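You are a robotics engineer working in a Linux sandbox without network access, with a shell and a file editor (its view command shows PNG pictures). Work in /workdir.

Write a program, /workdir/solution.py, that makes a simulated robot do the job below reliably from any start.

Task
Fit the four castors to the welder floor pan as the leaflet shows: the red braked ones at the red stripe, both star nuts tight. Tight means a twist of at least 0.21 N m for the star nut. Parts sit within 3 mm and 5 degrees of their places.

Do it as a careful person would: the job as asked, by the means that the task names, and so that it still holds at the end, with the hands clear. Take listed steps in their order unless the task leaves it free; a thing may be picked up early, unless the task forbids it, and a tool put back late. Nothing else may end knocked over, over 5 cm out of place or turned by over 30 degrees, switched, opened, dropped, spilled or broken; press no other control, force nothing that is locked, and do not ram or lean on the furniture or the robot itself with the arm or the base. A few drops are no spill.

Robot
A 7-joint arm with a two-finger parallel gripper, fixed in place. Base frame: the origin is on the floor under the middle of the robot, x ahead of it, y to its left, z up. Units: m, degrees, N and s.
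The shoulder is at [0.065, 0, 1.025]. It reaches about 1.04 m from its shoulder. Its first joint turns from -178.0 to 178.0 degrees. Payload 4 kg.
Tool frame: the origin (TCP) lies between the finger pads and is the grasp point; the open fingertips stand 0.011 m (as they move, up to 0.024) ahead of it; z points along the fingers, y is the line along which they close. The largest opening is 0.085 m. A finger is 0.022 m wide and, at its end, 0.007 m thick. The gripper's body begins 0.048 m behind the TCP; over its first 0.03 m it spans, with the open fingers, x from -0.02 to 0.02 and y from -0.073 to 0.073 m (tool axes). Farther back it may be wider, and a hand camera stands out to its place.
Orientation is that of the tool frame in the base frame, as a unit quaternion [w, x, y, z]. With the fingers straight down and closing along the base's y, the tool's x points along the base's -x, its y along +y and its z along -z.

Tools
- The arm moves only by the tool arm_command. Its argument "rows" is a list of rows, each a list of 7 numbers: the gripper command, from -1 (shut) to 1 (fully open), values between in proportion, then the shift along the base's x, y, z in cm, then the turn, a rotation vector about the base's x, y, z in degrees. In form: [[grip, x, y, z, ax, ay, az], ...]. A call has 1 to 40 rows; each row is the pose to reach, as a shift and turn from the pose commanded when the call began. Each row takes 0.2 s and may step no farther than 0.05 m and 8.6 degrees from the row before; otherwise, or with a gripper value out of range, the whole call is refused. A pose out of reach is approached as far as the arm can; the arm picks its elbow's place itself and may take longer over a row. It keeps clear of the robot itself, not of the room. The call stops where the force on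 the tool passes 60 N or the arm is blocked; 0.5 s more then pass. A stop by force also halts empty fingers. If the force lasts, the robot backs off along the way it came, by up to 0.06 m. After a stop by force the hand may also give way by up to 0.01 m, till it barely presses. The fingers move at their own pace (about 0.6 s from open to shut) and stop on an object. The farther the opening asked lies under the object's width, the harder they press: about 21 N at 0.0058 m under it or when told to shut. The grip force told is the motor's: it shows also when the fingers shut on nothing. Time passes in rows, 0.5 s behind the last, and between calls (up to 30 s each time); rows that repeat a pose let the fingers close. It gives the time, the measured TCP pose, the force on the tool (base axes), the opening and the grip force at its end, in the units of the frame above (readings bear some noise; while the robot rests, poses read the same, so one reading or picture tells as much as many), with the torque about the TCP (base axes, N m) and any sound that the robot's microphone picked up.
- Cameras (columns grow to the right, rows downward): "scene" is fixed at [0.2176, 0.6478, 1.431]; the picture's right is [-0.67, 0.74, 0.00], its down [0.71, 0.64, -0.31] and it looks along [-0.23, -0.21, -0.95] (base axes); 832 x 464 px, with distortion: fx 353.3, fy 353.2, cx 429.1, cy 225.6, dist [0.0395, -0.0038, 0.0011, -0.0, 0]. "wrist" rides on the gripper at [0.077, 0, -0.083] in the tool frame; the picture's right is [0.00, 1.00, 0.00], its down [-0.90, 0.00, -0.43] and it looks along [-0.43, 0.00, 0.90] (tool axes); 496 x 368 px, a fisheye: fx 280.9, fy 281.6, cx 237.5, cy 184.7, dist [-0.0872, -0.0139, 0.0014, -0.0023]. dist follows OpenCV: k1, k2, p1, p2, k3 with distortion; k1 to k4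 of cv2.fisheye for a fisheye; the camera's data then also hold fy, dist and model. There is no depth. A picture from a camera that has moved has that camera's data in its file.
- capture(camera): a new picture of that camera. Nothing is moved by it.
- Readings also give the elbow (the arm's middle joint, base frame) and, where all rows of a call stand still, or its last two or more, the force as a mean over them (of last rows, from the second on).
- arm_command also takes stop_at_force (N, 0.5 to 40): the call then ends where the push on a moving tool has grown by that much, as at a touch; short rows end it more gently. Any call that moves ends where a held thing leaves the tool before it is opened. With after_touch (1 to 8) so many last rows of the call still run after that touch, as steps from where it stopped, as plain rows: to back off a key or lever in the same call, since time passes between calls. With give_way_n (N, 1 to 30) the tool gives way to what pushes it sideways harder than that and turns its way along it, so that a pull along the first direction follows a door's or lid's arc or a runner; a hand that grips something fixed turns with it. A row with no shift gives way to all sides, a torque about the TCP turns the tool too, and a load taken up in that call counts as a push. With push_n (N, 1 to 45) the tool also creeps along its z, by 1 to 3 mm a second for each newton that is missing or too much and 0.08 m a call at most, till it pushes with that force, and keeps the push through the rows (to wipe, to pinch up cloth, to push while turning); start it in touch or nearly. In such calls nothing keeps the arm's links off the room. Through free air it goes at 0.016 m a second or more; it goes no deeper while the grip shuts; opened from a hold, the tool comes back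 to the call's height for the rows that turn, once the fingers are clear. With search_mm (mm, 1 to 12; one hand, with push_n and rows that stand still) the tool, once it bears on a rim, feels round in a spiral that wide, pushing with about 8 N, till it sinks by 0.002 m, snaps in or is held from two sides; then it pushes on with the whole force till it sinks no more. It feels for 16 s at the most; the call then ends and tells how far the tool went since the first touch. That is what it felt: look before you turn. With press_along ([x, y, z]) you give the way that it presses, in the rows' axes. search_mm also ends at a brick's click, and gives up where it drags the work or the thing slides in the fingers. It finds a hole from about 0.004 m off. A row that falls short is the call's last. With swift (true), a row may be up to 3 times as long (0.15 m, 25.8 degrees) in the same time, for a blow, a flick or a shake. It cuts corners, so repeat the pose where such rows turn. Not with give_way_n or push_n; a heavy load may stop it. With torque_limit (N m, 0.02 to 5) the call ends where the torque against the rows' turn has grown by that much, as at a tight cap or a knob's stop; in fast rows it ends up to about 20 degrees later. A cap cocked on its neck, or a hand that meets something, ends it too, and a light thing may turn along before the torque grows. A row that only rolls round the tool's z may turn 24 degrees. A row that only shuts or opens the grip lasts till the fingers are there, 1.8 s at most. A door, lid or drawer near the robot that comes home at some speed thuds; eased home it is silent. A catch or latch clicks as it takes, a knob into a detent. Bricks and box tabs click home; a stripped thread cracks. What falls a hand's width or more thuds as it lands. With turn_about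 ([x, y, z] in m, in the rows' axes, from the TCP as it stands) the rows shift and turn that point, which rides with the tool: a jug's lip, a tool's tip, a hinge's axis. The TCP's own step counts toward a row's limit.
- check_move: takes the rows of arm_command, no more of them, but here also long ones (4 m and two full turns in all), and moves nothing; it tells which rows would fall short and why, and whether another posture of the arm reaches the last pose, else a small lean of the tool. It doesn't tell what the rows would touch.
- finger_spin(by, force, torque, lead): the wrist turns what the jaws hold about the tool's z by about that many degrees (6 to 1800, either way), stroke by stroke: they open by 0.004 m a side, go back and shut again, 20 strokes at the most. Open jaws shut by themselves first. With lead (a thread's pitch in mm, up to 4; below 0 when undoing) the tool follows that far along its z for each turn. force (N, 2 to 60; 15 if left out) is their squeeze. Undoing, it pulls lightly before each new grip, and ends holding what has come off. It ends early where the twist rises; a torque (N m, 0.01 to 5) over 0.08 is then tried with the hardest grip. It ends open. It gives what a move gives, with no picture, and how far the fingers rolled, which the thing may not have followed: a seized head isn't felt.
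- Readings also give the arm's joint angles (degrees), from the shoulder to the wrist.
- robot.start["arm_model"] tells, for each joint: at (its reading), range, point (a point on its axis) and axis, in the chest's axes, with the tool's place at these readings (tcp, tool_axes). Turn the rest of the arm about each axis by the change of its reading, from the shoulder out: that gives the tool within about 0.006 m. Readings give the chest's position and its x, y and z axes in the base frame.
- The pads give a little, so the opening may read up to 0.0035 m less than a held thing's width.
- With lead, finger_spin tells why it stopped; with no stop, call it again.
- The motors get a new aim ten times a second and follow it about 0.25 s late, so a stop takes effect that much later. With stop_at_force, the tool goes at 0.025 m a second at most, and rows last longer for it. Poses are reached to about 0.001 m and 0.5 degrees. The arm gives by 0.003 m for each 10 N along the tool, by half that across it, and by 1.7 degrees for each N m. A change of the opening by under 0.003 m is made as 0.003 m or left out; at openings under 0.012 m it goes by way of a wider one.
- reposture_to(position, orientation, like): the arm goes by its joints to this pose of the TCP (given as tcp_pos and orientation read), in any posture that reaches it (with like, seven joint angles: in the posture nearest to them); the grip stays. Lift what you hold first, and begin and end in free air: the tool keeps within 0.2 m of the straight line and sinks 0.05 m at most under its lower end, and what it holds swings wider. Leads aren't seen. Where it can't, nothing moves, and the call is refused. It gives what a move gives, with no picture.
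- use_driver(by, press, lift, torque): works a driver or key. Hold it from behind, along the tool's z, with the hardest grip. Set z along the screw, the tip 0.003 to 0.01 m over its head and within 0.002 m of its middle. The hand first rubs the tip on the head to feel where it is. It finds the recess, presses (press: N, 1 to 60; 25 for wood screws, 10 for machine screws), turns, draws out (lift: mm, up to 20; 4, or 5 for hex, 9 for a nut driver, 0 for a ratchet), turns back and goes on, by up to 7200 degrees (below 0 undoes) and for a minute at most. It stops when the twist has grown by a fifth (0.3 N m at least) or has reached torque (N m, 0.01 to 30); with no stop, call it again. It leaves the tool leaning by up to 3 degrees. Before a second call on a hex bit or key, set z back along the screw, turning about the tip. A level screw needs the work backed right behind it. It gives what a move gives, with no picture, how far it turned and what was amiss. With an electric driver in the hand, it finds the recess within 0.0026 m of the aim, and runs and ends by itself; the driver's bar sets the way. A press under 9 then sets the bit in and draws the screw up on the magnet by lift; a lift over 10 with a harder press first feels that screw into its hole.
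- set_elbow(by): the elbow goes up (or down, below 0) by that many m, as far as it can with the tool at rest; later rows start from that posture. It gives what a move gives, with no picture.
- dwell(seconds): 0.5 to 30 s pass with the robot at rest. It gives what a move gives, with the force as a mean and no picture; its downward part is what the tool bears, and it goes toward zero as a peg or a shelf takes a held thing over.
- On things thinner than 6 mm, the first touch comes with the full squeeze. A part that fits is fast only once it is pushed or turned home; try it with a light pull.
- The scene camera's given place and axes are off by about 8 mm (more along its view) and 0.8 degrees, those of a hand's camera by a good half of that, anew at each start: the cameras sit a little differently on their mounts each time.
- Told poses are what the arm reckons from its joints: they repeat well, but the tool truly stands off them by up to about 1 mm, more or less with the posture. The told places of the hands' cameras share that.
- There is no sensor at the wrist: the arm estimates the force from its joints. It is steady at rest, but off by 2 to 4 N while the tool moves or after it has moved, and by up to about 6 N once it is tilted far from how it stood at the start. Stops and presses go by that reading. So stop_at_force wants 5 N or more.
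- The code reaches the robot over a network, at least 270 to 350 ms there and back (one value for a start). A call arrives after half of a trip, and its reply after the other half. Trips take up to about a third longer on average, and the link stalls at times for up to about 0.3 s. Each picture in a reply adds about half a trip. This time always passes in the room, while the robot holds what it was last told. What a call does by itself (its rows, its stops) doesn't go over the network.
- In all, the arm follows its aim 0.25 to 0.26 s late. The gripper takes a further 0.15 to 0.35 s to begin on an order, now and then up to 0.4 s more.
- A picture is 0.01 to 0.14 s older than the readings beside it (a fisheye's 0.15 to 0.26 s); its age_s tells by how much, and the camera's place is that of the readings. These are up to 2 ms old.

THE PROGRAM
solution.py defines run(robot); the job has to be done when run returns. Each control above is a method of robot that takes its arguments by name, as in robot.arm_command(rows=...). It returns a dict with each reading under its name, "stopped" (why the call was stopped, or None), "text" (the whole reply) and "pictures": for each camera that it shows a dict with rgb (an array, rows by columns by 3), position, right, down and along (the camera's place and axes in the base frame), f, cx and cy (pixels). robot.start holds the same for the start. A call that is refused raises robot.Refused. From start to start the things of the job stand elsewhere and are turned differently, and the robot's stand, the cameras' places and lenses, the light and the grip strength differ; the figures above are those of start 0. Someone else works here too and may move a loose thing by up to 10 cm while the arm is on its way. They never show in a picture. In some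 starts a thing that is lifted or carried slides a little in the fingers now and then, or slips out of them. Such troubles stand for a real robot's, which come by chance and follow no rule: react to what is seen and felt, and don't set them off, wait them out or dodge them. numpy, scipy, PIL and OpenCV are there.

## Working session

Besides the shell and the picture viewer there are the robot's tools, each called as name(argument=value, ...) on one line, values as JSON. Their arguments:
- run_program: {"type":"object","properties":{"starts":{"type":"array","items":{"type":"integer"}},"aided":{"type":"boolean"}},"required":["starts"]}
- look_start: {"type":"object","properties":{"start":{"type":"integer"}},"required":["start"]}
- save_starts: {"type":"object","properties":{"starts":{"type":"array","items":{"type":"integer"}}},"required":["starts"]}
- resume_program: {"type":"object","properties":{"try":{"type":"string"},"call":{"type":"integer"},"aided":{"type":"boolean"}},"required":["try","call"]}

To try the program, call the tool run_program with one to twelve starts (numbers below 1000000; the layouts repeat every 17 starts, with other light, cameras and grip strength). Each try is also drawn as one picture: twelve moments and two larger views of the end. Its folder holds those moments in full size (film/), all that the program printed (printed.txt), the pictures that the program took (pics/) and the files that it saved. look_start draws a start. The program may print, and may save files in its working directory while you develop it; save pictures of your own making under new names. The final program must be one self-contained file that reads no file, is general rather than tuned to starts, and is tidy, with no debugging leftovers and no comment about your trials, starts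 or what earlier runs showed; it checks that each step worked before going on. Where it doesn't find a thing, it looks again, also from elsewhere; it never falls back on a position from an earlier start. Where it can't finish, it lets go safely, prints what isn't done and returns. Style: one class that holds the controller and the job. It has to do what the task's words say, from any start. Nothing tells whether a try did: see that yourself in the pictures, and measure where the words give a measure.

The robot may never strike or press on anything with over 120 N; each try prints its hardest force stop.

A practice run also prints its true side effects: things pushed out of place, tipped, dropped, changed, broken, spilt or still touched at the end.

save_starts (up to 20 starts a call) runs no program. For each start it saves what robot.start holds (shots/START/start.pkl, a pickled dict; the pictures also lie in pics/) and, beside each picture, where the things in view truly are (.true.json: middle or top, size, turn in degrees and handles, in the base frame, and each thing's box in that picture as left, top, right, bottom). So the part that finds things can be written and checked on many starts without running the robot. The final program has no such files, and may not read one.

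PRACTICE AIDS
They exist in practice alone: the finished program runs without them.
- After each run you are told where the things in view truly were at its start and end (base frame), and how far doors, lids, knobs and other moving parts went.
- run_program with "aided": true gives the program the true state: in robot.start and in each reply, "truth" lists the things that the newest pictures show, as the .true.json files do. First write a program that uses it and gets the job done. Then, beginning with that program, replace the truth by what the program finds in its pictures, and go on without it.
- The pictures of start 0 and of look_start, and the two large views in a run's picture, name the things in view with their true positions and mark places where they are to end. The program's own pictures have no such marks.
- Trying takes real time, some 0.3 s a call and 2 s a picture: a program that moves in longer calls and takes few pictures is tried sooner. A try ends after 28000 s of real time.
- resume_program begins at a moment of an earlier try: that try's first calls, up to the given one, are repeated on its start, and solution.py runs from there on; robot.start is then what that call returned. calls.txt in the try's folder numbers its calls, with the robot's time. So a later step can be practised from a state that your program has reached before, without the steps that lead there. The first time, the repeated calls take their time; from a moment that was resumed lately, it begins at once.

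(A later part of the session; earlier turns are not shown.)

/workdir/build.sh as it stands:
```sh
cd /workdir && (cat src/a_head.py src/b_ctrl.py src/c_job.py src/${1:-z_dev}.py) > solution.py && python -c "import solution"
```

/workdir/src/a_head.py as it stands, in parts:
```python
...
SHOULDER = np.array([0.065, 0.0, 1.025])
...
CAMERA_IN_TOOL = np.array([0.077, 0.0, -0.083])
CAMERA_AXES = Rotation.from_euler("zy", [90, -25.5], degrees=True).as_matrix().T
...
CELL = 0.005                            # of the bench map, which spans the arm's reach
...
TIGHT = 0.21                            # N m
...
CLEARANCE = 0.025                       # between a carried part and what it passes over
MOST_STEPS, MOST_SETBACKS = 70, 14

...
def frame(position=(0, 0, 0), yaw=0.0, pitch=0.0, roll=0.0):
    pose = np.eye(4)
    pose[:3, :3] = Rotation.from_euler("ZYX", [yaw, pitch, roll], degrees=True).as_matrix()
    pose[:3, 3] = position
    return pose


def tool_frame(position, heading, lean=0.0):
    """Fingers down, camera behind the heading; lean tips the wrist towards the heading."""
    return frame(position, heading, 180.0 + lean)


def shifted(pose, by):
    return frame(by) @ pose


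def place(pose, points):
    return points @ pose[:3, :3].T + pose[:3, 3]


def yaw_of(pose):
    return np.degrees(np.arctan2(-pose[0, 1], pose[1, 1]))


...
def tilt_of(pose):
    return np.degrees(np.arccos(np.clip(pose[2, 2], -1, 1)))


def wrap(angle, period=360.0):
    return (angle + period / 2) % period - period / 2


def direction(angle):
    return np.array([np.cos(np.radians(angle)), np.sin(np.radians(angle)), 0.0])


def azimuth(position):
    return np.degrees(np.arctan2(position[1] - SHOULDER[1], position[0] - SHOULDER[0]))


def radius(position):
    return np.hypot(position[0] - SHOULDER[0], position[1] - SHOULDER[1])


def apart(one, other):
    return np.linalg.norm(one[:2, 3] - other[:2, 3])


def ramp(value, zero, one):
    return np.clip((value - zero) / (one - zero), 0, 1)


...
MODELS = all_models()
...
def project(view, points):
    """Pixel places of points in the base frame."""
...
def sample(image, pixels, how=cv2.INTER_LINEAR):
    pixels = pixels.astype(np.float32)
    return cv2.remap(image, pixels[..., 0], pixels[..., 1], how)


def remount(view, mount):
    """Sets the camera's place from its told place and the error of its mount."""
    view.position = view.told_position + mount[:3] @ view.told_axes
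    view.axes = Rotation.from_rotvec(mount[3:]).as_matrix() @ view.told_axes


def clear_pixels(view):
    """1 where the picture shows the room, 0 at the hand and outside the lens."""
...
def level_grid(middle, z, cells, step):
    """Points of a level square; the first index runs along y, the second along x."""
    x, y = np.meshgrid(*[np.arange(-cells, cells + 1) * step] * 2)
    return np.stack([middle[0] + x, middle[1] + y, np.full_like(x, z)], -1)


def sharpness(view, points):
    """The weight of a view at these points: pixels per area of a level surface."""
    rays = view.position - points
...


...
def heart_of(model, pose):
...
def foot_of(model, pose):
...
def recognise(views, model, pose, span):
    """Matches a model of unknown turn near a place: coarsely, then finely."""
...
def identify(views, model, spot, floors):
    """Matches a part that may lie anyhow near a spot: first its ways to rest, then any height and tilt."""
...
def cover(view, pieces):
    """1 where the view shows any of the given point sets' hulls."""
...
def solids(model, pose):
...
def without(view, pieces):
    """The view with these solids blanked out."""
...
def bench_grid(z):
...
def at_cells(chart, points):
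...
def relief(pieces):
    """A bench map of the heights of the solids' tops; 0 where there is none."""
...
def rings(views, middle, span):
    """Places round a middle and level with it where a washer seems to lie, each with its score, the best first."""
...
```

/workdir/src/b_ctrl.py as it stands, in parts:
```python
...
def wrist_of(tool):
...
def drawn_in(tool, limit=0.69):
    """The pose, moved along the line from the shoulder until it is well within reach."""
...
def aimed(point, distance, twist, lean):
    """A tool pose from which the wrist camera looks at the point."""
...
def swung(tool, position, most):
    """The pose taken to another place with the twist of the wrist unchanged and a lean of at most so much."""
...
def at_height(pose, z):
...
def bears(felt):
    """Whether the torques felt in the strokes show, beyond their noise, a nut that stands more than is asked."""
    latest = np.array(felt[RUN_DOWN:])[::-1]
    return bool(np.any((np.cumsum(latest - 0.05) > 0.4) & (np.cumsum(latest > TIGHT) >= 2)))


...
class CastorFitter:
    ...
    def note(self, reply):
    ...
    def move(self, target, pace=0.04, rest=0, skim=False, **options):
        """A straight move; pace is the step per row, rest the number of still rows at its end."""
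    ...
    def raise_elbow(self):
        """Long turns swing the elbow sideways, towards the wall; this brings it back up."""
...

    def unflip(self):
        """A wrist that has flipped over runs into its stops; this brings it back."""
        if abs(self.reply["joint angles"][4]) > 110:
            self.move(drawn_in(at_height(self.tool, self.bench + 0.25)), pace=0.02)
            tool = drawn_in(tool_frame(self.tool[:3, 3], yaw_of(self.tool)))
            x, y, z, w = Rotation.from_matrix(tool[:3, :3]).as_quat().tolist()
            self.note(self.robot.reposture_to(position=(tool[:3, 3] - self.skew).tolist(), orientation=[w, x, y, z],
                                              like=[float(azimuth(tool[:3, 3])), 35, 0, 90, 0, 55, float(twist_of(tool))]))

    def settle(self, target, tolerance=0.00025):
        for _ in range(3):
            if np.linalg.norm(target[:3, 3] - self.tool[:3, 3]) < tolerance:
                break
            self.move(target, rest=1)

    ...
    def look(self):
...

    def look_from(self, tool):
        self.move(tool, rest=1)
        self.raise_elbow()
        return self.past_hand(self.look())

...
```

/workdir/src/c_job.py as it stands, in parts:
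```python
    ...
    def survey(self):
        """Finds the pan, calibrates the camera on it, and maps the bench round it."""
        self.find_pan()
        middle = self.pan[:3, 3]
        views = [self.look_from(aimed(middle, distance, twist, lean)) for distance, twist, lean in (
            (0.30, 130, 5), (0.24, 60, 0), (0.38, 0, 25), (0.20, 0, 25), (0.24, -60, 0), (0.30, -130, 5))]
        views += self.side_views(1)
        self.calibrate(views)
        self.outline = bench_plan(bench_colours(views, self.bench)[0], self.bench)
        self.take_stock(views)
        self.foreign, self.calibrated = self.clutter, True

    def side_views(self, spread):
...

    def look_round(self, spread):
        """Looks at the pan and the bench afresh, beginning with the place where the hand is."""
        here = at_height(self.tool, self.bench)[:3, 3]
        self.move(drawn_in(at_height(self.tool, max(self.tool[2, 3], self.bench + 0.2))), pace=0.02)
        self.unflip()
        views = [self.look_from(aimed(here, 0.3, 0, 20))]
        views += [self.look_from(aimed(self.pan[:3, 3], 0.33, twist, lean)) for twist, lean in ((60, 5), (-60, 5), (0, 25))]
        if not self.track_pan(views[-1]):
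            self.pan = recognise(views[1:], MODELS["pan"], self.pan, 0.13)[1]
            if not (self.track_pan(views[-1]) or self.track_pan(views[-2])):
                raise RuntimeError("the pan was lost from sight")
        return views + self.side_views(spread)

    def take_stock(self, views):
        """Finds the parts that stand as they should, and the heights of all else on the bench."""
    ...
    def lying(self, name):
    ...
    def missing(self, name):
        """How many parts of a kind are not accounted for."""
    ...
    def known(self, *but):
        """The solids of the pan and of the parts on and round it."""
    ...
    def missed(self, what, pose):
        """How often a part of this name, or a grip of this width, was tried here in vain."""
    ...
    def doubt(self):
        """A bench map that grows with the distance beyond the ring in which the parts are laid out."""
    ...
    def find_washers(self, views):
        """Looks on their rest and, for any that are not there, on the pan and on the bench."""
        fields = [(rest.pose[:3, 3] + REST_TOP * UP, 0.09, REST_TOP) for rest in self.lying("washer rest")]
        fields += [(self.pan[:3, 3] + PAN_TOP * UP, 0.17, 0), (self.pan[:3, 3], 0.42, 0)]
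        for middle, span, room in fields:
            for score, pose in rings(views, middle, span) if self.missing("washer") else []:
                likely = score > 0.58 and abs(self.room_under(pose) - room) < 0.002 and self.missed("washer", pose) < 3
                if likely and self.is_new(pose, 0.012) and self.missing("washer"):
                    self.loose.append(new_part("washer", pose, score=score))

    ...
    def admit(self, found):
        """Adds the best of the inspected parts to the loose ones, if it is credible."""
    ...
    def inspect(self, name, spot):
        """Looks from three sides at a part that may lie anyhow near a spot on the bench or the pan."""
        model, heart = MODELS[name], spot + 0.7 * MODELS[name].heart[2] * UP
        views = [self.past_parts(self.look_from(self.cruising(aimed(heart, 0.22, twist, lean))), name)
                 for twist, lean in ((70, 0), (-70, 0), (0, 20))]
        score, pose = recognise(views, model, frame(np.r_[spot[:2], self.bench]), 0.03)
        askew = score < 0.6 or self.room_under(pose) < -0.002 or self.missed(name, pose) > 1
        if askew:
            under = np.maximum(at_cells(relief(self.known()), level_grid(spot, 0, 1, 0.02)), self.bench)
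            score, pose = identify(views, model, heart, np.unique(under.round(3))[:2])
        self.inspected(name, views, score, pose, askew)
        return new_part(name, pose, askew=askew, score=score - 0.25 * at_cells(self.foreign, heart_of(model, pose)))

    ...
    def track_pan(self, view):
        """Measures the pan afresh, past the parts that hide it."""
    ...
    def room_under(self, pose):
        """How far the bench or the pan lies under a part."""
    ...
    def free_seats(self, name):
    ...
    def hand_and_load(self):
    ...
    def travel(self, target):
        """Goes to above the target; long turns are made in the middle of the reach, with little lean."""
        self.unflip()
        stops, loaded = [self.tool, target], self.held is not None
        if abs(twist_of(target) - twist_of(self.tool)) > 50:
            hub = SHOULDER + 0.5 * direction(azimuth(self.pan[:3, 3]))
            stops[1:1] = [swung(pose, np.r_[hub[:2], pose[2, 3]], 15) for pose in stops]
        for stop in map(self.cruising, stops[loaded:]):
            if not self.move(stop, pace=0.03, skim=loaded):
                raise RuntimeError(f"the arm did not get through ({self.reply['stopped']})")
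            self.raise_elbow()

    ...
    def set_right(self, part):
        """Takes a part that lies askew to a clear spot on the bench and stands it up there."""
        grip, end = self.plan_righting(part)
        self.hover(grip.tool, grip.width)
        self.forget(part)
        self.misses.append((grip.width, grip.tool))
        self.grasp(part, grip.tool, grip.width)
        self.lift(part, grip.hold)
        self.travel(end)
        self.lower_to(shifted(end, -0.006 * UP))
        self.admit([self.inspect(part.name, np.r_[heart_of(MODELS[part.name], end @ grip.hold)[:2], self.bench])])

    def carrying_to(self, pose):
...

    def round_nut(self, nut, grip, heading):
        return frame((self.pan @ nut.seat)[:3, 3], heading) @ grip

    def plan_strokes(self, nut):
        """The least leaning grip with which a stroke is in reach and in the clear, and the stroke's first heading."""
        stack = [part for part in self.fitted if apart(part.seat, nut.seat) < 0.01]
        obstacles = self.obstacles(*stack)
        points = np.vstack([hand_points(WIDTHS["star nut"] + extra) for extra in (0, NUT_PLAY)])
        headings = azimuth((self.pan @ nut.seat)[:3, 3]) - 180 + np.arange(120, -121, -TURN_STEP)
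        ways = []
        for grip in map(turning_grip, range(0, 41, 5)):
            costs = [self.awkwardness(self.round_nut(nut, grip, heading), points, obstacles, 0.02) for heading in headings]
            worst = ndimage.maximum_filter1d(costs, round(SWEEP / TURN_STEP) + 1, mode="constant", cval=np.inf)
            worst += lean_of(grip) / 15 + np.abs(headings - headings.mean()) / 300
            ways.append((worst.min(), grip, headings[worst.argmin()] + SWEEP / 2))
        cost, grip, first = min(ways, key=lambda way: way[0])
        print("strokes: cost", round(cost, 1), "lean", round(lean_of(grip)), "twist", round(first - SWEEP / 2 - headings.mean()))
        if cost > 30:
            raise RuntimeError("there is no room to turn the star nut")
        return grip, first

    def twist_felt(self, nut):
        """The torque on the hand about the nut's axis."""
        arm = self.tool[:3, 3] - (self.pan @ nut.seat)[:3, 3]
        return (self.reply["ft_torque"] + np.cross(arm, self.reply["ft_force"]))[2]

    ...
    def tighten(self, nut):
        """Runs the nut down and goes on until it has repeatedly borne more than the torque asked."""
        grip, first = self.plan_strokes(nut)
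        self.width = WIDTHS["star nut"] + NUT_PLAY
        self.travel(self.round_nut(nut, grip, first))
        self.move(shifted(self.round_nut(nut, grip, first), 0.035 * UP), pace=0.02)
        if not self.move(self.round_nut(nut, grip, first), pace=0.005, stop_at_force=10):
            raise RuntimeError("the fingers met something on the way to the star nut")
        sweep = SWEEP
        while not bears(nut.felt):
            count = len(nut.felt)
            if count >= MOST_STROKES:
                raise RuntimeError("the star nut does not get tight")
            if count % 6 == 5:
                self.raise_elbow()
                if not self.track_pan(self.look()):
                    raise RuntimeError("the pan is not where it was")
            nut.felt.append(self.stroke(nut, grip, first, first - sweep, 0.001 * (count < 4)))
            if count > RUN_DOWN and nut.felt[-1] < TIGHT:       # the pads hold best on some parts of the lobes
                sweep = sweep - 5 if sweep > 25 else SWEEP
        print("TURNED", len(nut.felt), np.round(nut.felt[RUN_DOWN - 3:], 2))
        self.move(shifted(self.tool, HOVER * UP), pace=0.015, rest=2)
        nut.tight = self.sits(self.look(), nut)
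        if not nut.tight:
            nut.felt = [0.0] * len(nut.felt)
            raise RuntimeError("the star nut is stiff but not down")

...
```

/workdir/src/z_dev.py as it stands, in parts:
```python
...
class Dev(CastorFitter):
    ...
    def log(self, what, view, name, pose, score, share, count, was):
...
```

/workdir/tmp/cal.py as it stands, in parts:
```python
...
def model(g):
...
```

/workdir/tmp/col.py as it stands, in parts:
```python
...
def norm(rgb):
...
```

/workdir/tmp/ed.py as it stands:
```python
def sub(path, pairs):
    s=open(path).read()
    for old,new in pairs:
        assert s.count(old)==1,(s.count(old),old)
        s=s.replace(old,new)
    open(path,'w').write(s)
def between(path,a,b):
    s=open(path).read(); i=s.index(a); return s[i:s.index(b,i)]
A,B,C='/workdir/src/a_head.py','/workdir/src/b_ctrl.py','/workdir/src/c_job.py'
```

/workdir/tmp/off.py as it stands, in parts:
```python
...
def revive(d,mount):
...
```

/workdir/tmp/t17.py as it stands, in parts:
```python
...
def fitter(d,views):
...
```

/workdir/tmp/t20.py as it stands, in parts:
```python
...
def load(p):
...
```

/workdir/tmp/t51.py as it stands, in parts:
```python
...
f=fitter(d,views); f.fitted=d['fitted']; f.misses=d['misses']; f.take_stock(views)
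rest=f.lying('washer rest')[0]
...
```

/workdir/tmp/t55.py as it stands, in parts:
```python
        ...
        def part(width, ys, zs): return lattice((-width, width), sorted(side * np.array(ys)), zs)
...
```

```bash
cd /workdir/tmp; cat > t63.py <<'EOF'
import pickle,glob,re,sys,numpy as np
for run in sorted(glob.glob('/workdir/runs/'+sys.argv[1]+'_start*')):
    C=[]; mark=None
    for p in sorted(glob.glob(run+'/v*.pkl')):
        d=pickle.load(open(p,'rb')); t=[x for x in d['truth'] if x['name']=='welder floor pan']
        if d['name']=='star nut' and mark is None: mark=len(C)
        if t: C.append(np.r_[t[0]['centre'][:2],t[0]['yaw']/1000]*1000)
    if mark and mark<len(C): print(run[-2:],'before nuts',(C[mark]-C[0]).round(),'after',(C[-1]-C[0]).round(),re.findall(r'strokes: cost \S+ (.*)',open(run+'/log.txt').read()))
EOF
python t63.py 028; python t44.py 028_start71:2 028_start71:13
```

```text
60 before nuts [1. 2. 0.] after [3. 1. 1.] ['lean 0 twist 0', 'lean 15 twist -22']
61 before nuts [0. 0. 0.] after [ 1. -1.  0.] ['lean 0 twist 0', 'lean 0 twist 0']
62 before nuts [1. 2. 0.] after [34. 27.  0.] ['lean 0 twist 37', 'lean 0 twist 38']
63 before nuts [0. 0. 0.] after [3. 0. 0.] ['lean 0 twist 0', 'lean 0 twist 22']
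65 before nuts [0. 0. 0.] after [5. 6. 0.] ['lean 0 twist 53', 'lean 0 twist 52']
66 before nuts [-2.  1.  0.] after [1. 1. 0.] ['lean 0 twist 0', 'lean 0 twist 0']
68 before nuts [1. 1. 0.] after [ 3.  0. -1.] ['lean 0 twist 0', 'lean 0 twist 0']
69 before nuts [ 2. -3.  0.] after [ 7. -4. -1.] ['lean 0 twist -7', 'lean 0 twist 0']
70 before nuts [0. 0. 0.] after [1. 0. 0.] ['lean 0 twist 0', 'lean 0 twist 0']
```

View /workdir/tmp/m.png

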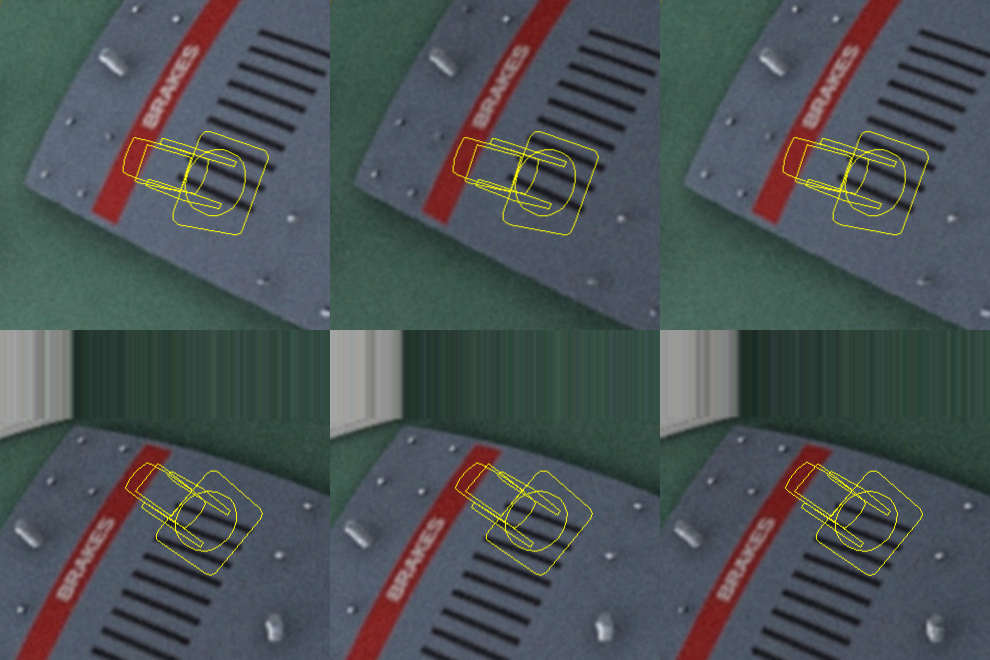

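```bash
cd /workdir/tmp; cat > e67.py <<'EOF'
from ed import *
s=open(B).read()
a=s.index('    def unflip(self):'); b=s.index('    def settle(self')
s=s[:a]+'''    def hub(self, z):
        """A place in the middle of the reach, towards the pan."""
        towards = self.tool if self.pan is None else self.pan
        return np.r_[SHOULDER[:2], z] + 0.5 * direction(azimuth(towards[:3, 3]))

    def unflip(self):
        """A shoulder or a wrist that is flipped over runs into its stops; this brings it back."""
        angles = self.reply["joint angles"]
        if abs(wrap(angles[0] - azimuth(wrist_of(self.tool)))) > 100 or abs(angles[4]) > 110:
            self.move(drawn_in(at_height(self.tool, max(self.tool[2, 3], self.bench + 0.25))), pace=0.02)
            hub = self.hub(self.bench + 0.27)
            x, y, z, w = Rotation.from_matrix(tool_frame(hub, azimuth(hub) - 180)[:3, :3]).as_quat().tolist()
            self.note(self.robot.reposture_to(position=(hub - self.skew).tolist(), orientation=[w, x, y, z],
                                              like=[float(azimuth(hub)), 25, 0, 80, 0, 75, 0]))

'''+s[b:]
open(B,'w').write(s)
sub(B,[('''    def look_from(self, tool):
        self.move(tool, rest=1)
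        self.raise_elbow()
''','''    def inland(self, tool):
        """The pose moved towards the pan until the hand is clear of what stands past the bench's ends."""
        for _ in range(20 * (self.outline is not None)):
            if at_cells(self.outline.ends, place(tool, self.hand_and_load())).any():
                tool = at_height(shifted(tool, 0.05 * (self.pan[:3, 3] - tool[:3, 3])), tool[2, 3])
        return tool

    def look_from(self, tool):
        tool = self.inland(tool)
        self.unflip()
        if not self.move(tool, rest=1) and apart(self.tool, tool) > 0.08:
            raise RuntimeError(f"the arm did not get to its lookout ({self.reply['stopped']})")
        self.raise_elbow()
'''),
('''    return bool(np.any((np.cumsum(latest - 0.05) > 0.4) & (np.cumsum(latest > TIGHT) >= 2)))
''','''    beyond = np.maximum(latest - TIGHT, 0)
    return bool(np.any((np.cumsum(latest - 0.05) > 0.4) & (np.cumsum(beyond > 0) >= 2) & (np.cumsum(beyond) > 0.08)))
''')])
sub(C,[('''        self.take_stock(views)
        self.foreign, self.calibrated''','''        self.take_stock(self.completed(views))
        self.foreign, self.calibrated'''),
('''    def look_round(self, spread):''','''    def completed(self, views):
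        """The views, and more of those parts of the bench before and beside the pan that they leave out."""
        grid = bench_grid(self.bench)
        before = np.linalg.norm(grid[..., :2] - SHOULDER[:2], axis=-1) < radius(self.pan[:3, 3])
        for _ in range(3):
            detail = np.max([sample(view.clear, project(view, grid)) * sharpness(view, grid) for view in views], 0)
            blind = ndimage.distance_transform_edt(self.outline.top & before & (self.doubt() == 0) & (detail < LEAST_DETAIL))
            if blind.max() * CELL > 0.012:
                views = views + [self.look_from(aimed(grid.reshape(-1, 3)[blind.argmax()], 0.3, 0, 15))]
        return views

    def look_round(self, spread):'''),
('''        self.unflip()
        views = [self.look_from(aimed(here, 0.3, 0, 20))]
''','''        rests = [rest.pose[:3, 3] for rest in self.lying("washer rest") if self.free_seats("washer")]
        views = [self.look_from(aimed(spot, 0.3, 0, 20)) for spot in [here] + rests]
'''),
('recognise(views[1:], MODELS["pan"]','recognise(views[-3:], MODELS["pan"]'),
('return views + self.side_views(spread)','return self.completed(views + self.side_views(spread))'),
('''            for score, pose in rings(views, middle, span) if self.missing("washer") else []:
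''','''            found = [self.pan @ part.seat for part in self.fitted if part.name == "washer"]
            found = [solids(MODELS["washer"], pose)[0] for pose in found + [part.pose for part in self.lying("washer")]]
            for score, pose in rings([without(view, found) for view in views], middle, span) if self.missing("washer") else []:
'''),
('''        askew = score < 0.6 or self.room_under(pose) < -0.002 or self.missed(name, pose) > 1
        if askew:
            under = np.maximum(at_cells(relief(self.known()), level_grid(spot, 0, 1, 0.02)), self.bench)
            score, pose = identify(views, model, heart, np.unique(under.round(3))[:2])
''','''        if score < 0.6 or self.room_under(pose) < -0.002 or self.missed(name, pose) > 1:
            under = np.maximum(at_cells(relief(self.known()), level_grid(spot, 0, 1, 0.02)), self.bench)
            score, pose = identify(views, model, heart, np.unique(under.round(3))[:2])
        askew = tilt_of(pose) > 6 or foot_of(model, pose) > self.bench + 0.005 or self.missed(name, pose) > 1
        pose = pose if askew else frame(np.r_[pose[:2, 3], self.bench], yaw_of(pose))
        coloured = [np.average(v.maps[model.key] * v.clear, weights=cover(v, solids(model, pose)) + 1e-9) for v in views]
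        score *= ramp(np.mean(coloured), 0.03, 0.12)
'''),
('''        self.admit([self.inspect(part.name, np.r_[heart_of(MODELS[part.name], end @ grip.hold)[:2], self.bench])])
''','''        spot = np.r_[heart_of(MODELS[part.name], end @ grip.hold)[:2], self.bench]
        self.misses = [(tried, pose) for tried, pose in self.misses if tried != part.name or apart(pose, frame(spot)) > 0.04]
        self.admit([self.inspect(part.name, spot)])
'''),
('''            hub = SHOULDER + 0.5 * direction(azimuth(self.pan[:3, 3]))
            stops[1:1] = [swung(pose, np.r_[hub[:2], pose[2, 3]], 15) for pose in stops]
''','''            stops[1:1] = [swung(pose, self.hub(pose[2, 3]), 15) for pose in stops]
'''),
('''    def round_nut(self, nut, grip, heading):
        return frame((self.pan @ nut.seat)[:3, 3], heading) @ grip

''','''    def round_nut(self, nut, grip, heading):
        return frame(nut.pose[:3, 3], heading) @ grip

'''),
('azimuth((self.pan @ nut.seat)[:3, 3]) - 180 + np.arange','azimuth(nut.pose[:3, 3]) - 180 + np.arange'),
('arm = self.tool[:3, 3] - (self.pan @ nut.seat)[:3, 3]','arm = self.tool[:3, 3] - nut.pose[:3, 3]'),
('''        grip, first = self.plan_strokes(nut)
''','''        nut.pose = self.pan @ nut.seat          # kept through the strokes, as the fingers draw the pan to it
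        grip, first = self.plan_strokes(nut)
'''),
('''                if not self.track_pan(self.look()):
                    raise RuntimeError("the pan is not where it was")
            nut.felt''','''                if not self.track_pan(self.look()) or apart(self.pan @ nut.seat, nut.pose) > 0.01:
                    raise RuntimeError("the pan is not where it was")
            nut.felt''')])
sub(A,[('MOST_STEPS, MOST_SETBACKS','LEAST_DETAIL = 2e5                      # pixels per square metre in which parts can be made out\nMOST_STEPS, MOST_SETBACKS')])
EOF
python e67.py; (cd ..; sh build.sh); cat > t64.py <<'EOF'
from t17 import *
for p in sorted(glob.glob('/workdir/runs/02[78]_start*/survey.pkl'))+sorted(glob.glob('/workdir/runs/028_start6[46]/survey[4-7]?.pkl'))[:6]:
    d=pickle.load(open(p,'rb')); views=[revive(w,d['mount']) for w in d['views']]; f=fitter(d,views); f.opening=.085
    got=[]
    def look_from(t):
        u=f.inland(t); v=SimpleNamespace(**vars(views[0])); v.tool=u; v.told_axes=(u[:3,:3]@CAMERA_AXES.T).T; v.told_position=S.place(u,CAMERA_IN_TOOL); remount(v,d['mount']); v.clear=clear_pixels(v)
        got.append((round(S.radius(u[:3,3]),2),round(S.azimuth(u[:3,3])-S.azimuth(f.pan[:3,3])),round(u[2,3]-f.bench,2),round(S.apart(u,t),2))); return v
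    f.look_from=look_from; f.completed(views); print(p[14:],[tuple(map(float,g)) for g in got])
EOF
python t64.py; python t51.py 028_start64 59 | tail -1
```

```text
027_start43/survey.pkl []
027_start46/survey.pkl []
027_start47/survey.pkl []
027_start48/survey.pkl []
027_start50/survey.pkl []
027_start52/survey.pkl []
027_start57/survey.pkl []
028_start60/survey.pkl []
028_start61/survey.pkl []
028_start62/survey.pkl []
028_start63/survey.pkl []
028_start64/survey.pkl []
028_start65/survey.pkl []
028_start66/survey.pkl []
028_start67/survey.pkl []
028_start68/survey.pkl [(0.56, 33.0, 0.19, 0.0)]
028_start69/survey.pkl []
028_start70/survey.pkl []
028_start71/survey.pkl [(0.54, 13.0, 0.19, 0.08)]
028_start64/survey40.pkl []
028_start64/survey59.pkl []
028_start64/survey76.pkl []
028_start64/survey77.pkl []
028_start64/survey78.pkl []
028_start64/survey79.pkl []
[('washer rest', [0.257, 0.41, 0.73]), ('washer', [0.236, 0.428, 0.745]), ('washer', [0.282, 0.393, 0.745])] [0.39706884 0.56517801 0.72980966] -48.47571829345174
```

```bash
cd /workdir/tmp; export OMP_NUM_THREADS=1 OPENBLAS_NUM_THREADS=1; (python t17.py 027 > o1.txt &  python t17.py 028 > o2.txt; wait); cat o1.txt o2.txt; cat t45.py | head -30
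```

```text
027_start43 11 br0.73 br0.73 pl0.72 pl0.70 cl0.73 cl0.58 wa0.76 st0.71 st0.65 wa0.80 wa0.79
027_start46 11 br0.70 br0.69 pl0.69 pl0.69 cl0.72 cl0.69 wa0.80!-1000 st0.62 st0.55 wa0.79 wa0.78
027_start47 11 br0.75 br0.72 pl0.70 pl0.67 cl0.79 cl0.64 wa0.79 st0.71 st0.60 wa0.79 wa0.79
027_start48 11 br0.76 br0.73 pl0.77 pl0.73 cl0.76 cl0.71 wa0.84!-1000 st0.69 st0.68 wa0.79 wa0.78
027_start50 11 br0.73 br0.72 pl0.65 pl0.64 cl0.78 cl0.68 wa0.74 st0.60 st0.57 wa0.80 wa0.78
027_start52 11 br0.76 br0.72 pl0.70 pl0.69 cl0.73 cl0.71 wa0.79!-1000 st0.72 st0.64 wa0.79 wa0.79
027_start57 11 br0.77 br0.72 pl0.71 pl0.64 cl0.75 cl0.70 wa0.75 st0.62 st0.57 wa0.79 wa0.79
028_start60 11 br0.74 br0.71 pl0.69 pl0.68 cl0.73 cl0.61 wa0.74 st0.64 st0.63 wa0.80 wa0.80
028_start61 11 br0.77 br0.70 pl0.80 pl0.65 cl0.76 cl0.75 wa0.78 st0.66 st0.47 wa0.79 wa0.78
028_start62 11 br0.73 br0.67 pl0.68 pl0.63 cl0.70 cl0.52 wa0.75 st0.69 st0.51 wa0.80 wa0.78
028_start63 11 br0.72 br0.69 pl0.71 pl0.70 cl0.77 cl0.67 wa0.81!-1000 st0.73 st0.54 wa0.79 wa0.78
028_start64 11 br0.70 br0.69 pl0.62 pl0.61 cl0.72 cl0.57 wa0.74 st0.65 st0.56 wa0.80 wa0.79
028_start65 11 br0.75 br0.75 pl0.73 pl0.67 cl0.77 cl0.69 wa0.78!-1000 st0.63 st0.61 wa0.81 wa0.79
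028_start66 11 br0.73 br0.67 pl0.67 pl0.54 cl0.73 cl0.59 wa0.77 st0.58 st0.55 wa0.81 wa0.78
028_start67 11 br0.74 br0.71 pl0.66 pl0.62 cl0.77 cl0.59 wa0.68 st0.59 st0.53 wa0.80 wa0.80
028_start68 11 br0.76 br0.74 pl0.65 pl0.62 cl0.70 cl0.58 wa0.76 st0.53 st0.52 wa0.80 wa0.79
028_start69 11 br0.75 br0.71 pl0.72 pl0.68 cl0.72 cl0.70 wa0.77!-1000 st0.72 st0.63 wa0.81 wa0.78
028_start70 11 br0.75 br0.70 pl0.71 pl0.70 cl0.80 cl0.74 wa0.79 st0.69 st0.57 wa0.80 wa0.80
028_start71 8 br0.73 pl0.51!9 cl0.73 wa0.78 st0.74 st0.70 wa0.81 wa0.79
from off import *
import glob, solution as S
done=[]
files=sorted(glob.glob('/workdir/runs/02[4-7]_start*/insp*.pkl'))
cases=[]
for p in files:
    d=pickle.load(open(p,'rb')); model=MODELS[d['name']]; heart=heart_of(model,d['pose'])
    if tilt_of(d['pose'])==0 and abs(foot_of(model,d['pose'])-d['bench'])<1e-6: continue
    if any(r==p.split('/')[3] and np.linalg.norm(h-heart)<0.012 for r,h in done): continue
    done.append((p.split('/')[3],heart)); cases.append(p)
cases=[p for p in cases if any(k in p for k in "024_start46/insp043 025_start54/insp007 027_start46/insp038 027_start46/insp047 025_start49/insp011 026_start47/insp006 026_start48/insp009 026_start57/insp017 026_start57/insp006 027_start50/insp035 027_start50/insp031 027_start57/insp004 027_start57/insp010 025_start49/insp042 027_start46/insp052 027_start50/insp010".split())]
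for p in cases[int(sys.argv[1])::2]:
    d=pickle.load(open(p,'rb')); name=d['name']; model=MODELS[name]; heart=heart_of(model,d['pose'])
    f=S.CastorFitter.__new__(S.CastorFitter); f.pan,f.fitted,f.loose,f.bench=d['pan'],d['fitted'],d['loose'],d['bench']
    vs=[f.past_parts(revive(w,d['mount']),name) for w in d['views']]
    spot=np.r_[heart[:2],f.bench]
    under = np.maximum(at_cells(relief(f.known()), level_grid(spot, 0, 1, 0.02)), f.bench)
    t0=time.time(); sc,pose=S.identify(vs,model,heart,np.unique(under.round(3))[:2])
    T=d['truth']; T=(T['things'] if isinstance(T,dict) else T) or []
    c=[x['centre'] for x in T if x['name']==name+' wheel'*(name in CASTORS)] or [[9,9,9]]
    e=lambda h: min(999,round(1000*min(np.linalg.norm(h-x) for x in c)))
    print(p.split('/')[3][1:],p[-7:-4],name[:5],f'{sc:.2f}','err',e(heart),'->',e(heart_of(model,pose)),'tilt',round(tilt_of(d['pose'])),'->',round(tilt_of(pose)),f'{time.time()-t0:.0f}s',flush=True)
```

run_program(starts=[71,120,62,64,67,60,66,68,72,73,74,75], aided=true)

```text
start 71: the program ran to its end; ended at 1568 s after 690 calls; force stops 0; side effects: none; picture: runs/034_start71/film.png
truly, at the start (base frame, m): welder floor pan middle [0.5, 0.562, 0.756], turned -71.0 degrees; braked castor middle [0.59, 0.35, 0.732], turned 117.0 degrees; braked castor middle [0.259, 0.683, 0.732], turned -141.0 degrees; clamp bar middle [0.167, 0.596, 0.739], turned 7.0 degrees; wide washer middle [0.276, 0.502, 0.746], turned -42.0 degrees; plain castor middle [0.339, 0.76, 0.732], turned 167.0 degrees; plain castor middle [0.66, 0.253, 0.732], turned 76.0 degrees; clamp bar middle [0.547, 0.211, 0.739], turned 27.0 degrees; wide washer middle [0.319, 0.463, 0.746], turned -42.0 degrees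; star nut middle [0.37, 0.406, 0.736], turned -44.0 degrees; star nut middle [0.391, 0.307, 0.736], turned -101.0 degrees; plain castor wheel middle [0.663, 0.267, 0.771], turned to -0.0 degrees (shut 0.0, open 360.0); plain castor fork middle [0.661, 0.258, 0.752], turned to 0.0 degrees (shut 0.0, open 360.0); braked castor wheel middle [0.584, 0.363, 0.771], turned to -0.0 degrees (shut 0.0, open 360.0); braked castor fork middle [0.588, 0.355, 0.752], turned to 0.0 degrees (shut 0.0, open 360.0)
truly, at the end (base frame, m): welder floor pan middle [0.499, 0.562, 0.756], turned -71.0 degrees; braked castor middle [0.532, 0.668, 0.752], turned 19.0 degrees; braked castor middle [0.407, 0.625, 0.752], turned -161.0 degrees; clamp bar middle [0.528, 0.477, 0.76], turned -70.0 degrees; plain castor middle [0.591, 0.498, 0.752], turned 19.0 degrees; plain castor middle [0.466, 0.456, 0.752], turned -161.0 degrees; clamp bar middle [0.47, 0.647, 0.76], turned 110.0 degrees; star nut middle [0.529, 0.477, 0.778], turned -53.0 degrees; star nut middle [0.47, 0.647, 0.778], turned -83.0 degrees; braked castor wheel middle [0.394, 0.621, 0.791], turned to -0.8 degrees (shut 0.0, open 360.0); braked castor fork middle [0.403, 0.624, 0.772], turned to 0.5 degrees (shut 0.0, open 360.0); braked castor pedal middle [0.375, 0.614, 0.762], turned to -0.0 degrees (shut 0.0, open 24.0); braked castor wheel middle [0.545, 0.673, 0.791], turned to -0.1 degrees (shut 0.0, open 360.0); braked castor fork middle [0.537, 0.67, 0.772], turned to -0.4 degrees (shut 0.0, open 360.0); plain castor wheel middle [0.453, 0.451, 0.791], turned to -1.6 degrees (shut 0.0, open 360.0); plain castor fork middle [0.462, 0.454, 0.772], turned to 0.2 degrees (shut 0.0, open 360.0)
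truly, parts that move: plain castor wheel turns from 0 (shut) to 360 (open) degrees: -0 at the start, -1.6 to 20.9 on the way, -1.6 at the end; plain castor fork turns from 0 (shut) to 360 (open) degrees: 0 at the start, -0.2 to 0.2 on the way, 0.2 at the end; braked castor wheel turns from 0 (shut) to 360 (open) degrees: -0 at the start, -0.1 to 0.7 on the way, 0.3 at the end; braked castor fork turns from 0 (shut) to 360 (open) degrees: 0 at the start, -0.9 to 0.7 on the way, -0.3 at the end; braked castor wheel turns from 0 (shut) to 360 (open) degrees: -0 at the start, -0 to -0 on the way, -0 at the end; braked castor pedal turns from 0 (shut) to 24 (open) degrees: -0 at the start, -0 to -0 on the way, -0 at the end; braked castor wheel turns from 0 (shut) to 360 (open) degrees: -0 at the start, -0 to -0 on the way, -0 at the end; braked castor pedal turns from 0 (shut) to 24 (open) degrees: -0 at the start, -0 to -0 on the way, -0 at the end
SETBACK 453 the fingers missed the clamp bar | DONE

start 120: the program ran to its end; ended at 1330 s after 586 calls; force stops 0; side effects: none; picture: runs/034_start120/film.png
truly, at the start (base frame, m): welder floor pan middle [0.311, 0.513, 0.756], turned -49.0 degrees; braked castor middle [0.438, 0.366, 0.732], turned -150.0 degrees; braked castor middle [0.068, 0.612, 0.732], turned -106.0 degrees; clamp bar middle [0.169, 0.707, 0.739], turned 52.0 degrees; wide washer middle [0.179, 0.387, 0.746], turned -36.0 degrees; plain castor middle [0.242, 0.741, 0.732], turned -124.0 degrees; plain castor middle [0.514, 0.407, 0.732], turned 20.0 degrees; clamp bar middle [0.441, 0.194, 0.739], turned 179.0 degrees; wide washer middle [0.225, 0.353, 0.746], turned -36.0 degrees; star nut middle [0.083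, 0.443, 0.736], turned 51.0 degrees; star nut middle [0.388, 0.28, 0.736], turned -24.0 degrees; braked castor wheel middle [0.426, 0.359, 0.771], turned to -0.0 degrees (shut 0.0, open 360.0); braked castor pedal middle [0.408, 0.349, 0.742], turned to -0.0 degrees (shut 0.0, open 24.0); braked castor fork middle [0.434, 0.363, 0.752], turned to 0.0 degrees (shut 0.0, open 360.0); washer rest middle [0.202, 0.37, 0.737], turned -36.0 degrees; plain castor wheel middle [0.528, 0.412, 0.771], turned to -0.0 degrees (shut 0.0, open 360.0)
truly, at the end (base frame, m): welder floor pan middle [0.311, 0.513, 0.756], turned -49.0 degrees; braked castor middle [0.203, 0.538, 0.752], turned -139.0 degrees; braked castor middle [0.302, 0.624, 0.752], turned 41.0 degrees; clamp bar middle [0.37, 0.445, 0.76], turned -48.0 degrees; plain castor middle [0.32, 0.402, 0.752], turned -139.0 degrees; plain castor middle [0.42, 0.489, 0.752], turned 41.0 degrees; clamp bar middle [0.253, 0.581, 0.76], turned 132.0 degrees; star nut middle [0.37, 0.445, 0.778], turned 31.0 degrees; star nut middle [0.252, 0.581, 0.778], turned -42.0 degrees; plain castor wheel middle [0.431, 0.498, 0.791], turned to -0.8 degrees (shut 0.0, open 360.0); plain castor wheel middle [0.31, 0.393, 0.791], turned to -0.8 degrees (shut 0.0, open 360.0); plain castor fork middle [0.424, 0.492, 0.772], turned to -0.4 degrees (shut 0.0, open 360.0); plain castor fork middle [0.317, 0.399, 0.772], turned to 0.7 degrees (shut 0.0, open 360.0); braked castor wheel middle [0.313, 0.633, 0.791], turned to -1.6 degrees (shut 0.0, open 360.0); braked castor wheel middle [0.192, 0.529, 0.791], turned to 1.0 degrees (shut 0.0, open 360.0); braked castor fork middle [0.306, 0.627, 0.772], turned to -1.0 degrees (shut 0.0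, open 360.0)
truly, parts that move: braked castor wheel turns from 0 (shut) to 360 (open) degrees: -0 at the start, -1.6 to 0.1 on the way, -1.6 at the end; braked castor pedal turns from 0 (shut) to 24 (open) degrees: -0 at the start, -0 to -0 on the way, -0 at the end; braked castor fork turns from 0 (shut) to 360 (open) degrees: 0 at the start, -1.1 to 0.2 on the way, -1 at the end; plain castor wheel turns from 0 (shut) to 360 (open) degrees: -0 at the start, -0.3 to -0 on the way, -0.3 at the end; braked castor wheel turns from 0 (shut) to 360 (open) degrees: -0 at the start, -0 to -0 on the way, -0 at the end; braked castor wheel turns from 0 (shut) to 360 (open) degrees: -0 at the start, -0 to -0 on the way, -0 at the end; plain castor fork turns from 0 (shut) to 360 (open) degrees: 0 at the start, -0.5 to 1.3 on the way, 0.7 at the end; braked castor wheel turns from 0 (shut) to 360 (open) degrees: 0.1 at the start, 0.1 to 0.1 on the way, 0.1 at the end
DONE

start 62: the program ran to its end; ended at 1516 s after 637 calls; force stops 0; side effects: none; picture: runs/034_start62/film.png
truly, at the start (base frame, m): welder floor pan middle [0.353, 0.523, 0.756], turned -144.0 degrees; braked castor middle [0.504, 0.402, 0.732], turned 16.0 degrees; braked castor middle [0.099, 0.597, 0.732], turned -177.0 degrees; clamp bar middle [0.088, 0.446, 0.739], turned 50.0 degrees; wide washer middle [0.225, 0.358, 0.746], turned -44.0 degrees; plain castor middle [0.239, 0.739, 0.732], turned 178.0 degrees; plain castor middle [0.573, 0.507, 0.732], turned 24.0 degrees; clamp bar middle [0.566, 0.271, 0.739], turned 156.0 degrees; wide washer middle [0.267, 0.318, 0.746], turned -44.0 degrees; star nut middle [0.138, 0.381, 0.736], turned 165.0 degrees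; star nut middle [0.431, 0.303, 0.736], turned 100.0 degrees; washer rest middle [0.246, 0.338, 0.737], turned -44.0 degrees; braked castor wheel middle [0.085, 0.596, 0.771], turned to -0.0 degrees (shut 0.0, open 360.0); braked castor fork middle [0.094, 0.597, 0.752], turned to 0.0 degrees (shut 0.0, open 360.0); braked castor pedal middle [0.064, 0.595, 0.742], turned to -0.0 degrees (shut 0.0, open 24.0); braked castor wheel middle [0.517, 0.406, 0.771], turned to -0.0 degrees (shut 0.0, open 360.0)
truly, at the end (base frame, m): welder floor pan middle [0.354, 0.522, 0.756], turned -144.0 degrees; braked castor middle [0.388, 0.628, 0.752], turned 126.0 degrees; braked castor middle [0.465, 0.522, 0.752], turned -54.0 degrees; clamp bar middle [0.426, 0.575, 0.76], turned 37.0 degrees; plain castor middle [0.319, 0.416, 0.752], turned -54.0 degrees; plain castor middle [0.242, 0.523, 0.752], turned 126.0 degrees; clamp bar middle [0.281, 0.47, 0.76], turned -143.0 degrees; star nut middle [0.426, 0.575, 0.778], turned 103.0 degrees; star nut middle [0.281, 0.469, 0.778], turned 85.0 degrees; braked castor wheel middle [0.473, 0.511, 0.791], turned to -0.1 degrees (shut 0.0, open 360.0); braked castor wheel middle [0.379, 0.64, 0.791], turned to -0.4 degrees (shut 0.0, open 360.0); braked castor fork middle [0.468, 0.518, 0.772], turned to 0.1 degrees (shut 0.0, open 360.0); braked castor fork middle [0.385, 0.632, 0.772], turned to 0.0 degrees (shut 0.0, open 360.0); braked castor pedal middle [0.485, 0.494, 0.762], turned to -0.0 degrees (shut 0.0, open 24.0); braked castor pedal middle [0.367, 0.656, 0.762], turned to -0.0 degrees (shut 0.0, open 24.0); plain castor wheel middle [0.329, 0.406, 0.791], turned to 108.1 degrees (shut 0.0, open 360.0)
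truly, parts that move: braked castor wheel turns from 0 (shut) to 360 (open) degrees: -0 at the start, -0 to -0 on the way, -0 at the end; braked castor fork turns from 0 (shut) to 360 (open) degrees: 0 at the start, -0.4 to 0.6 on the way, 0.1 at the end; braked castor pedal turns from 0 (shut) to 24 (open) degrees: -0 at the start, -0 to -0 on the way, -0 at the end; braked castor wheel turns from 0 (shut) to 360 (open) degrees: -0 at the start, -0 to -0 on the way, -0 at the end; plain castor wheel turns from 0 (shut) to 360 (open) degrees: -0 at the start, -6.2 to 108.3 on the way, 108.1 at the end; braked castor wheel turns from 0 (shut) to 360 (open) degrees: -0 at the start, -0 to 0.2 on the way, -0 at the end; plain castor fork turns from 0 (shut) to 360 (open) degrees: 0 at the start, -3.4 to 22.2 on the way, 9.2 at the end; braked castor fork turns from 0 (shut) to 360 (open) degrees: 0 at the start, 0 to 0 on the way, 0 at the end
SETBACK 322 the arm did not get through (stopped in row 2: t | DONE

start 64: the program ran to its end; ended at 1478 s after 632 calls; force stops 0; side effects: none; picture: runs/034_start64/film.png
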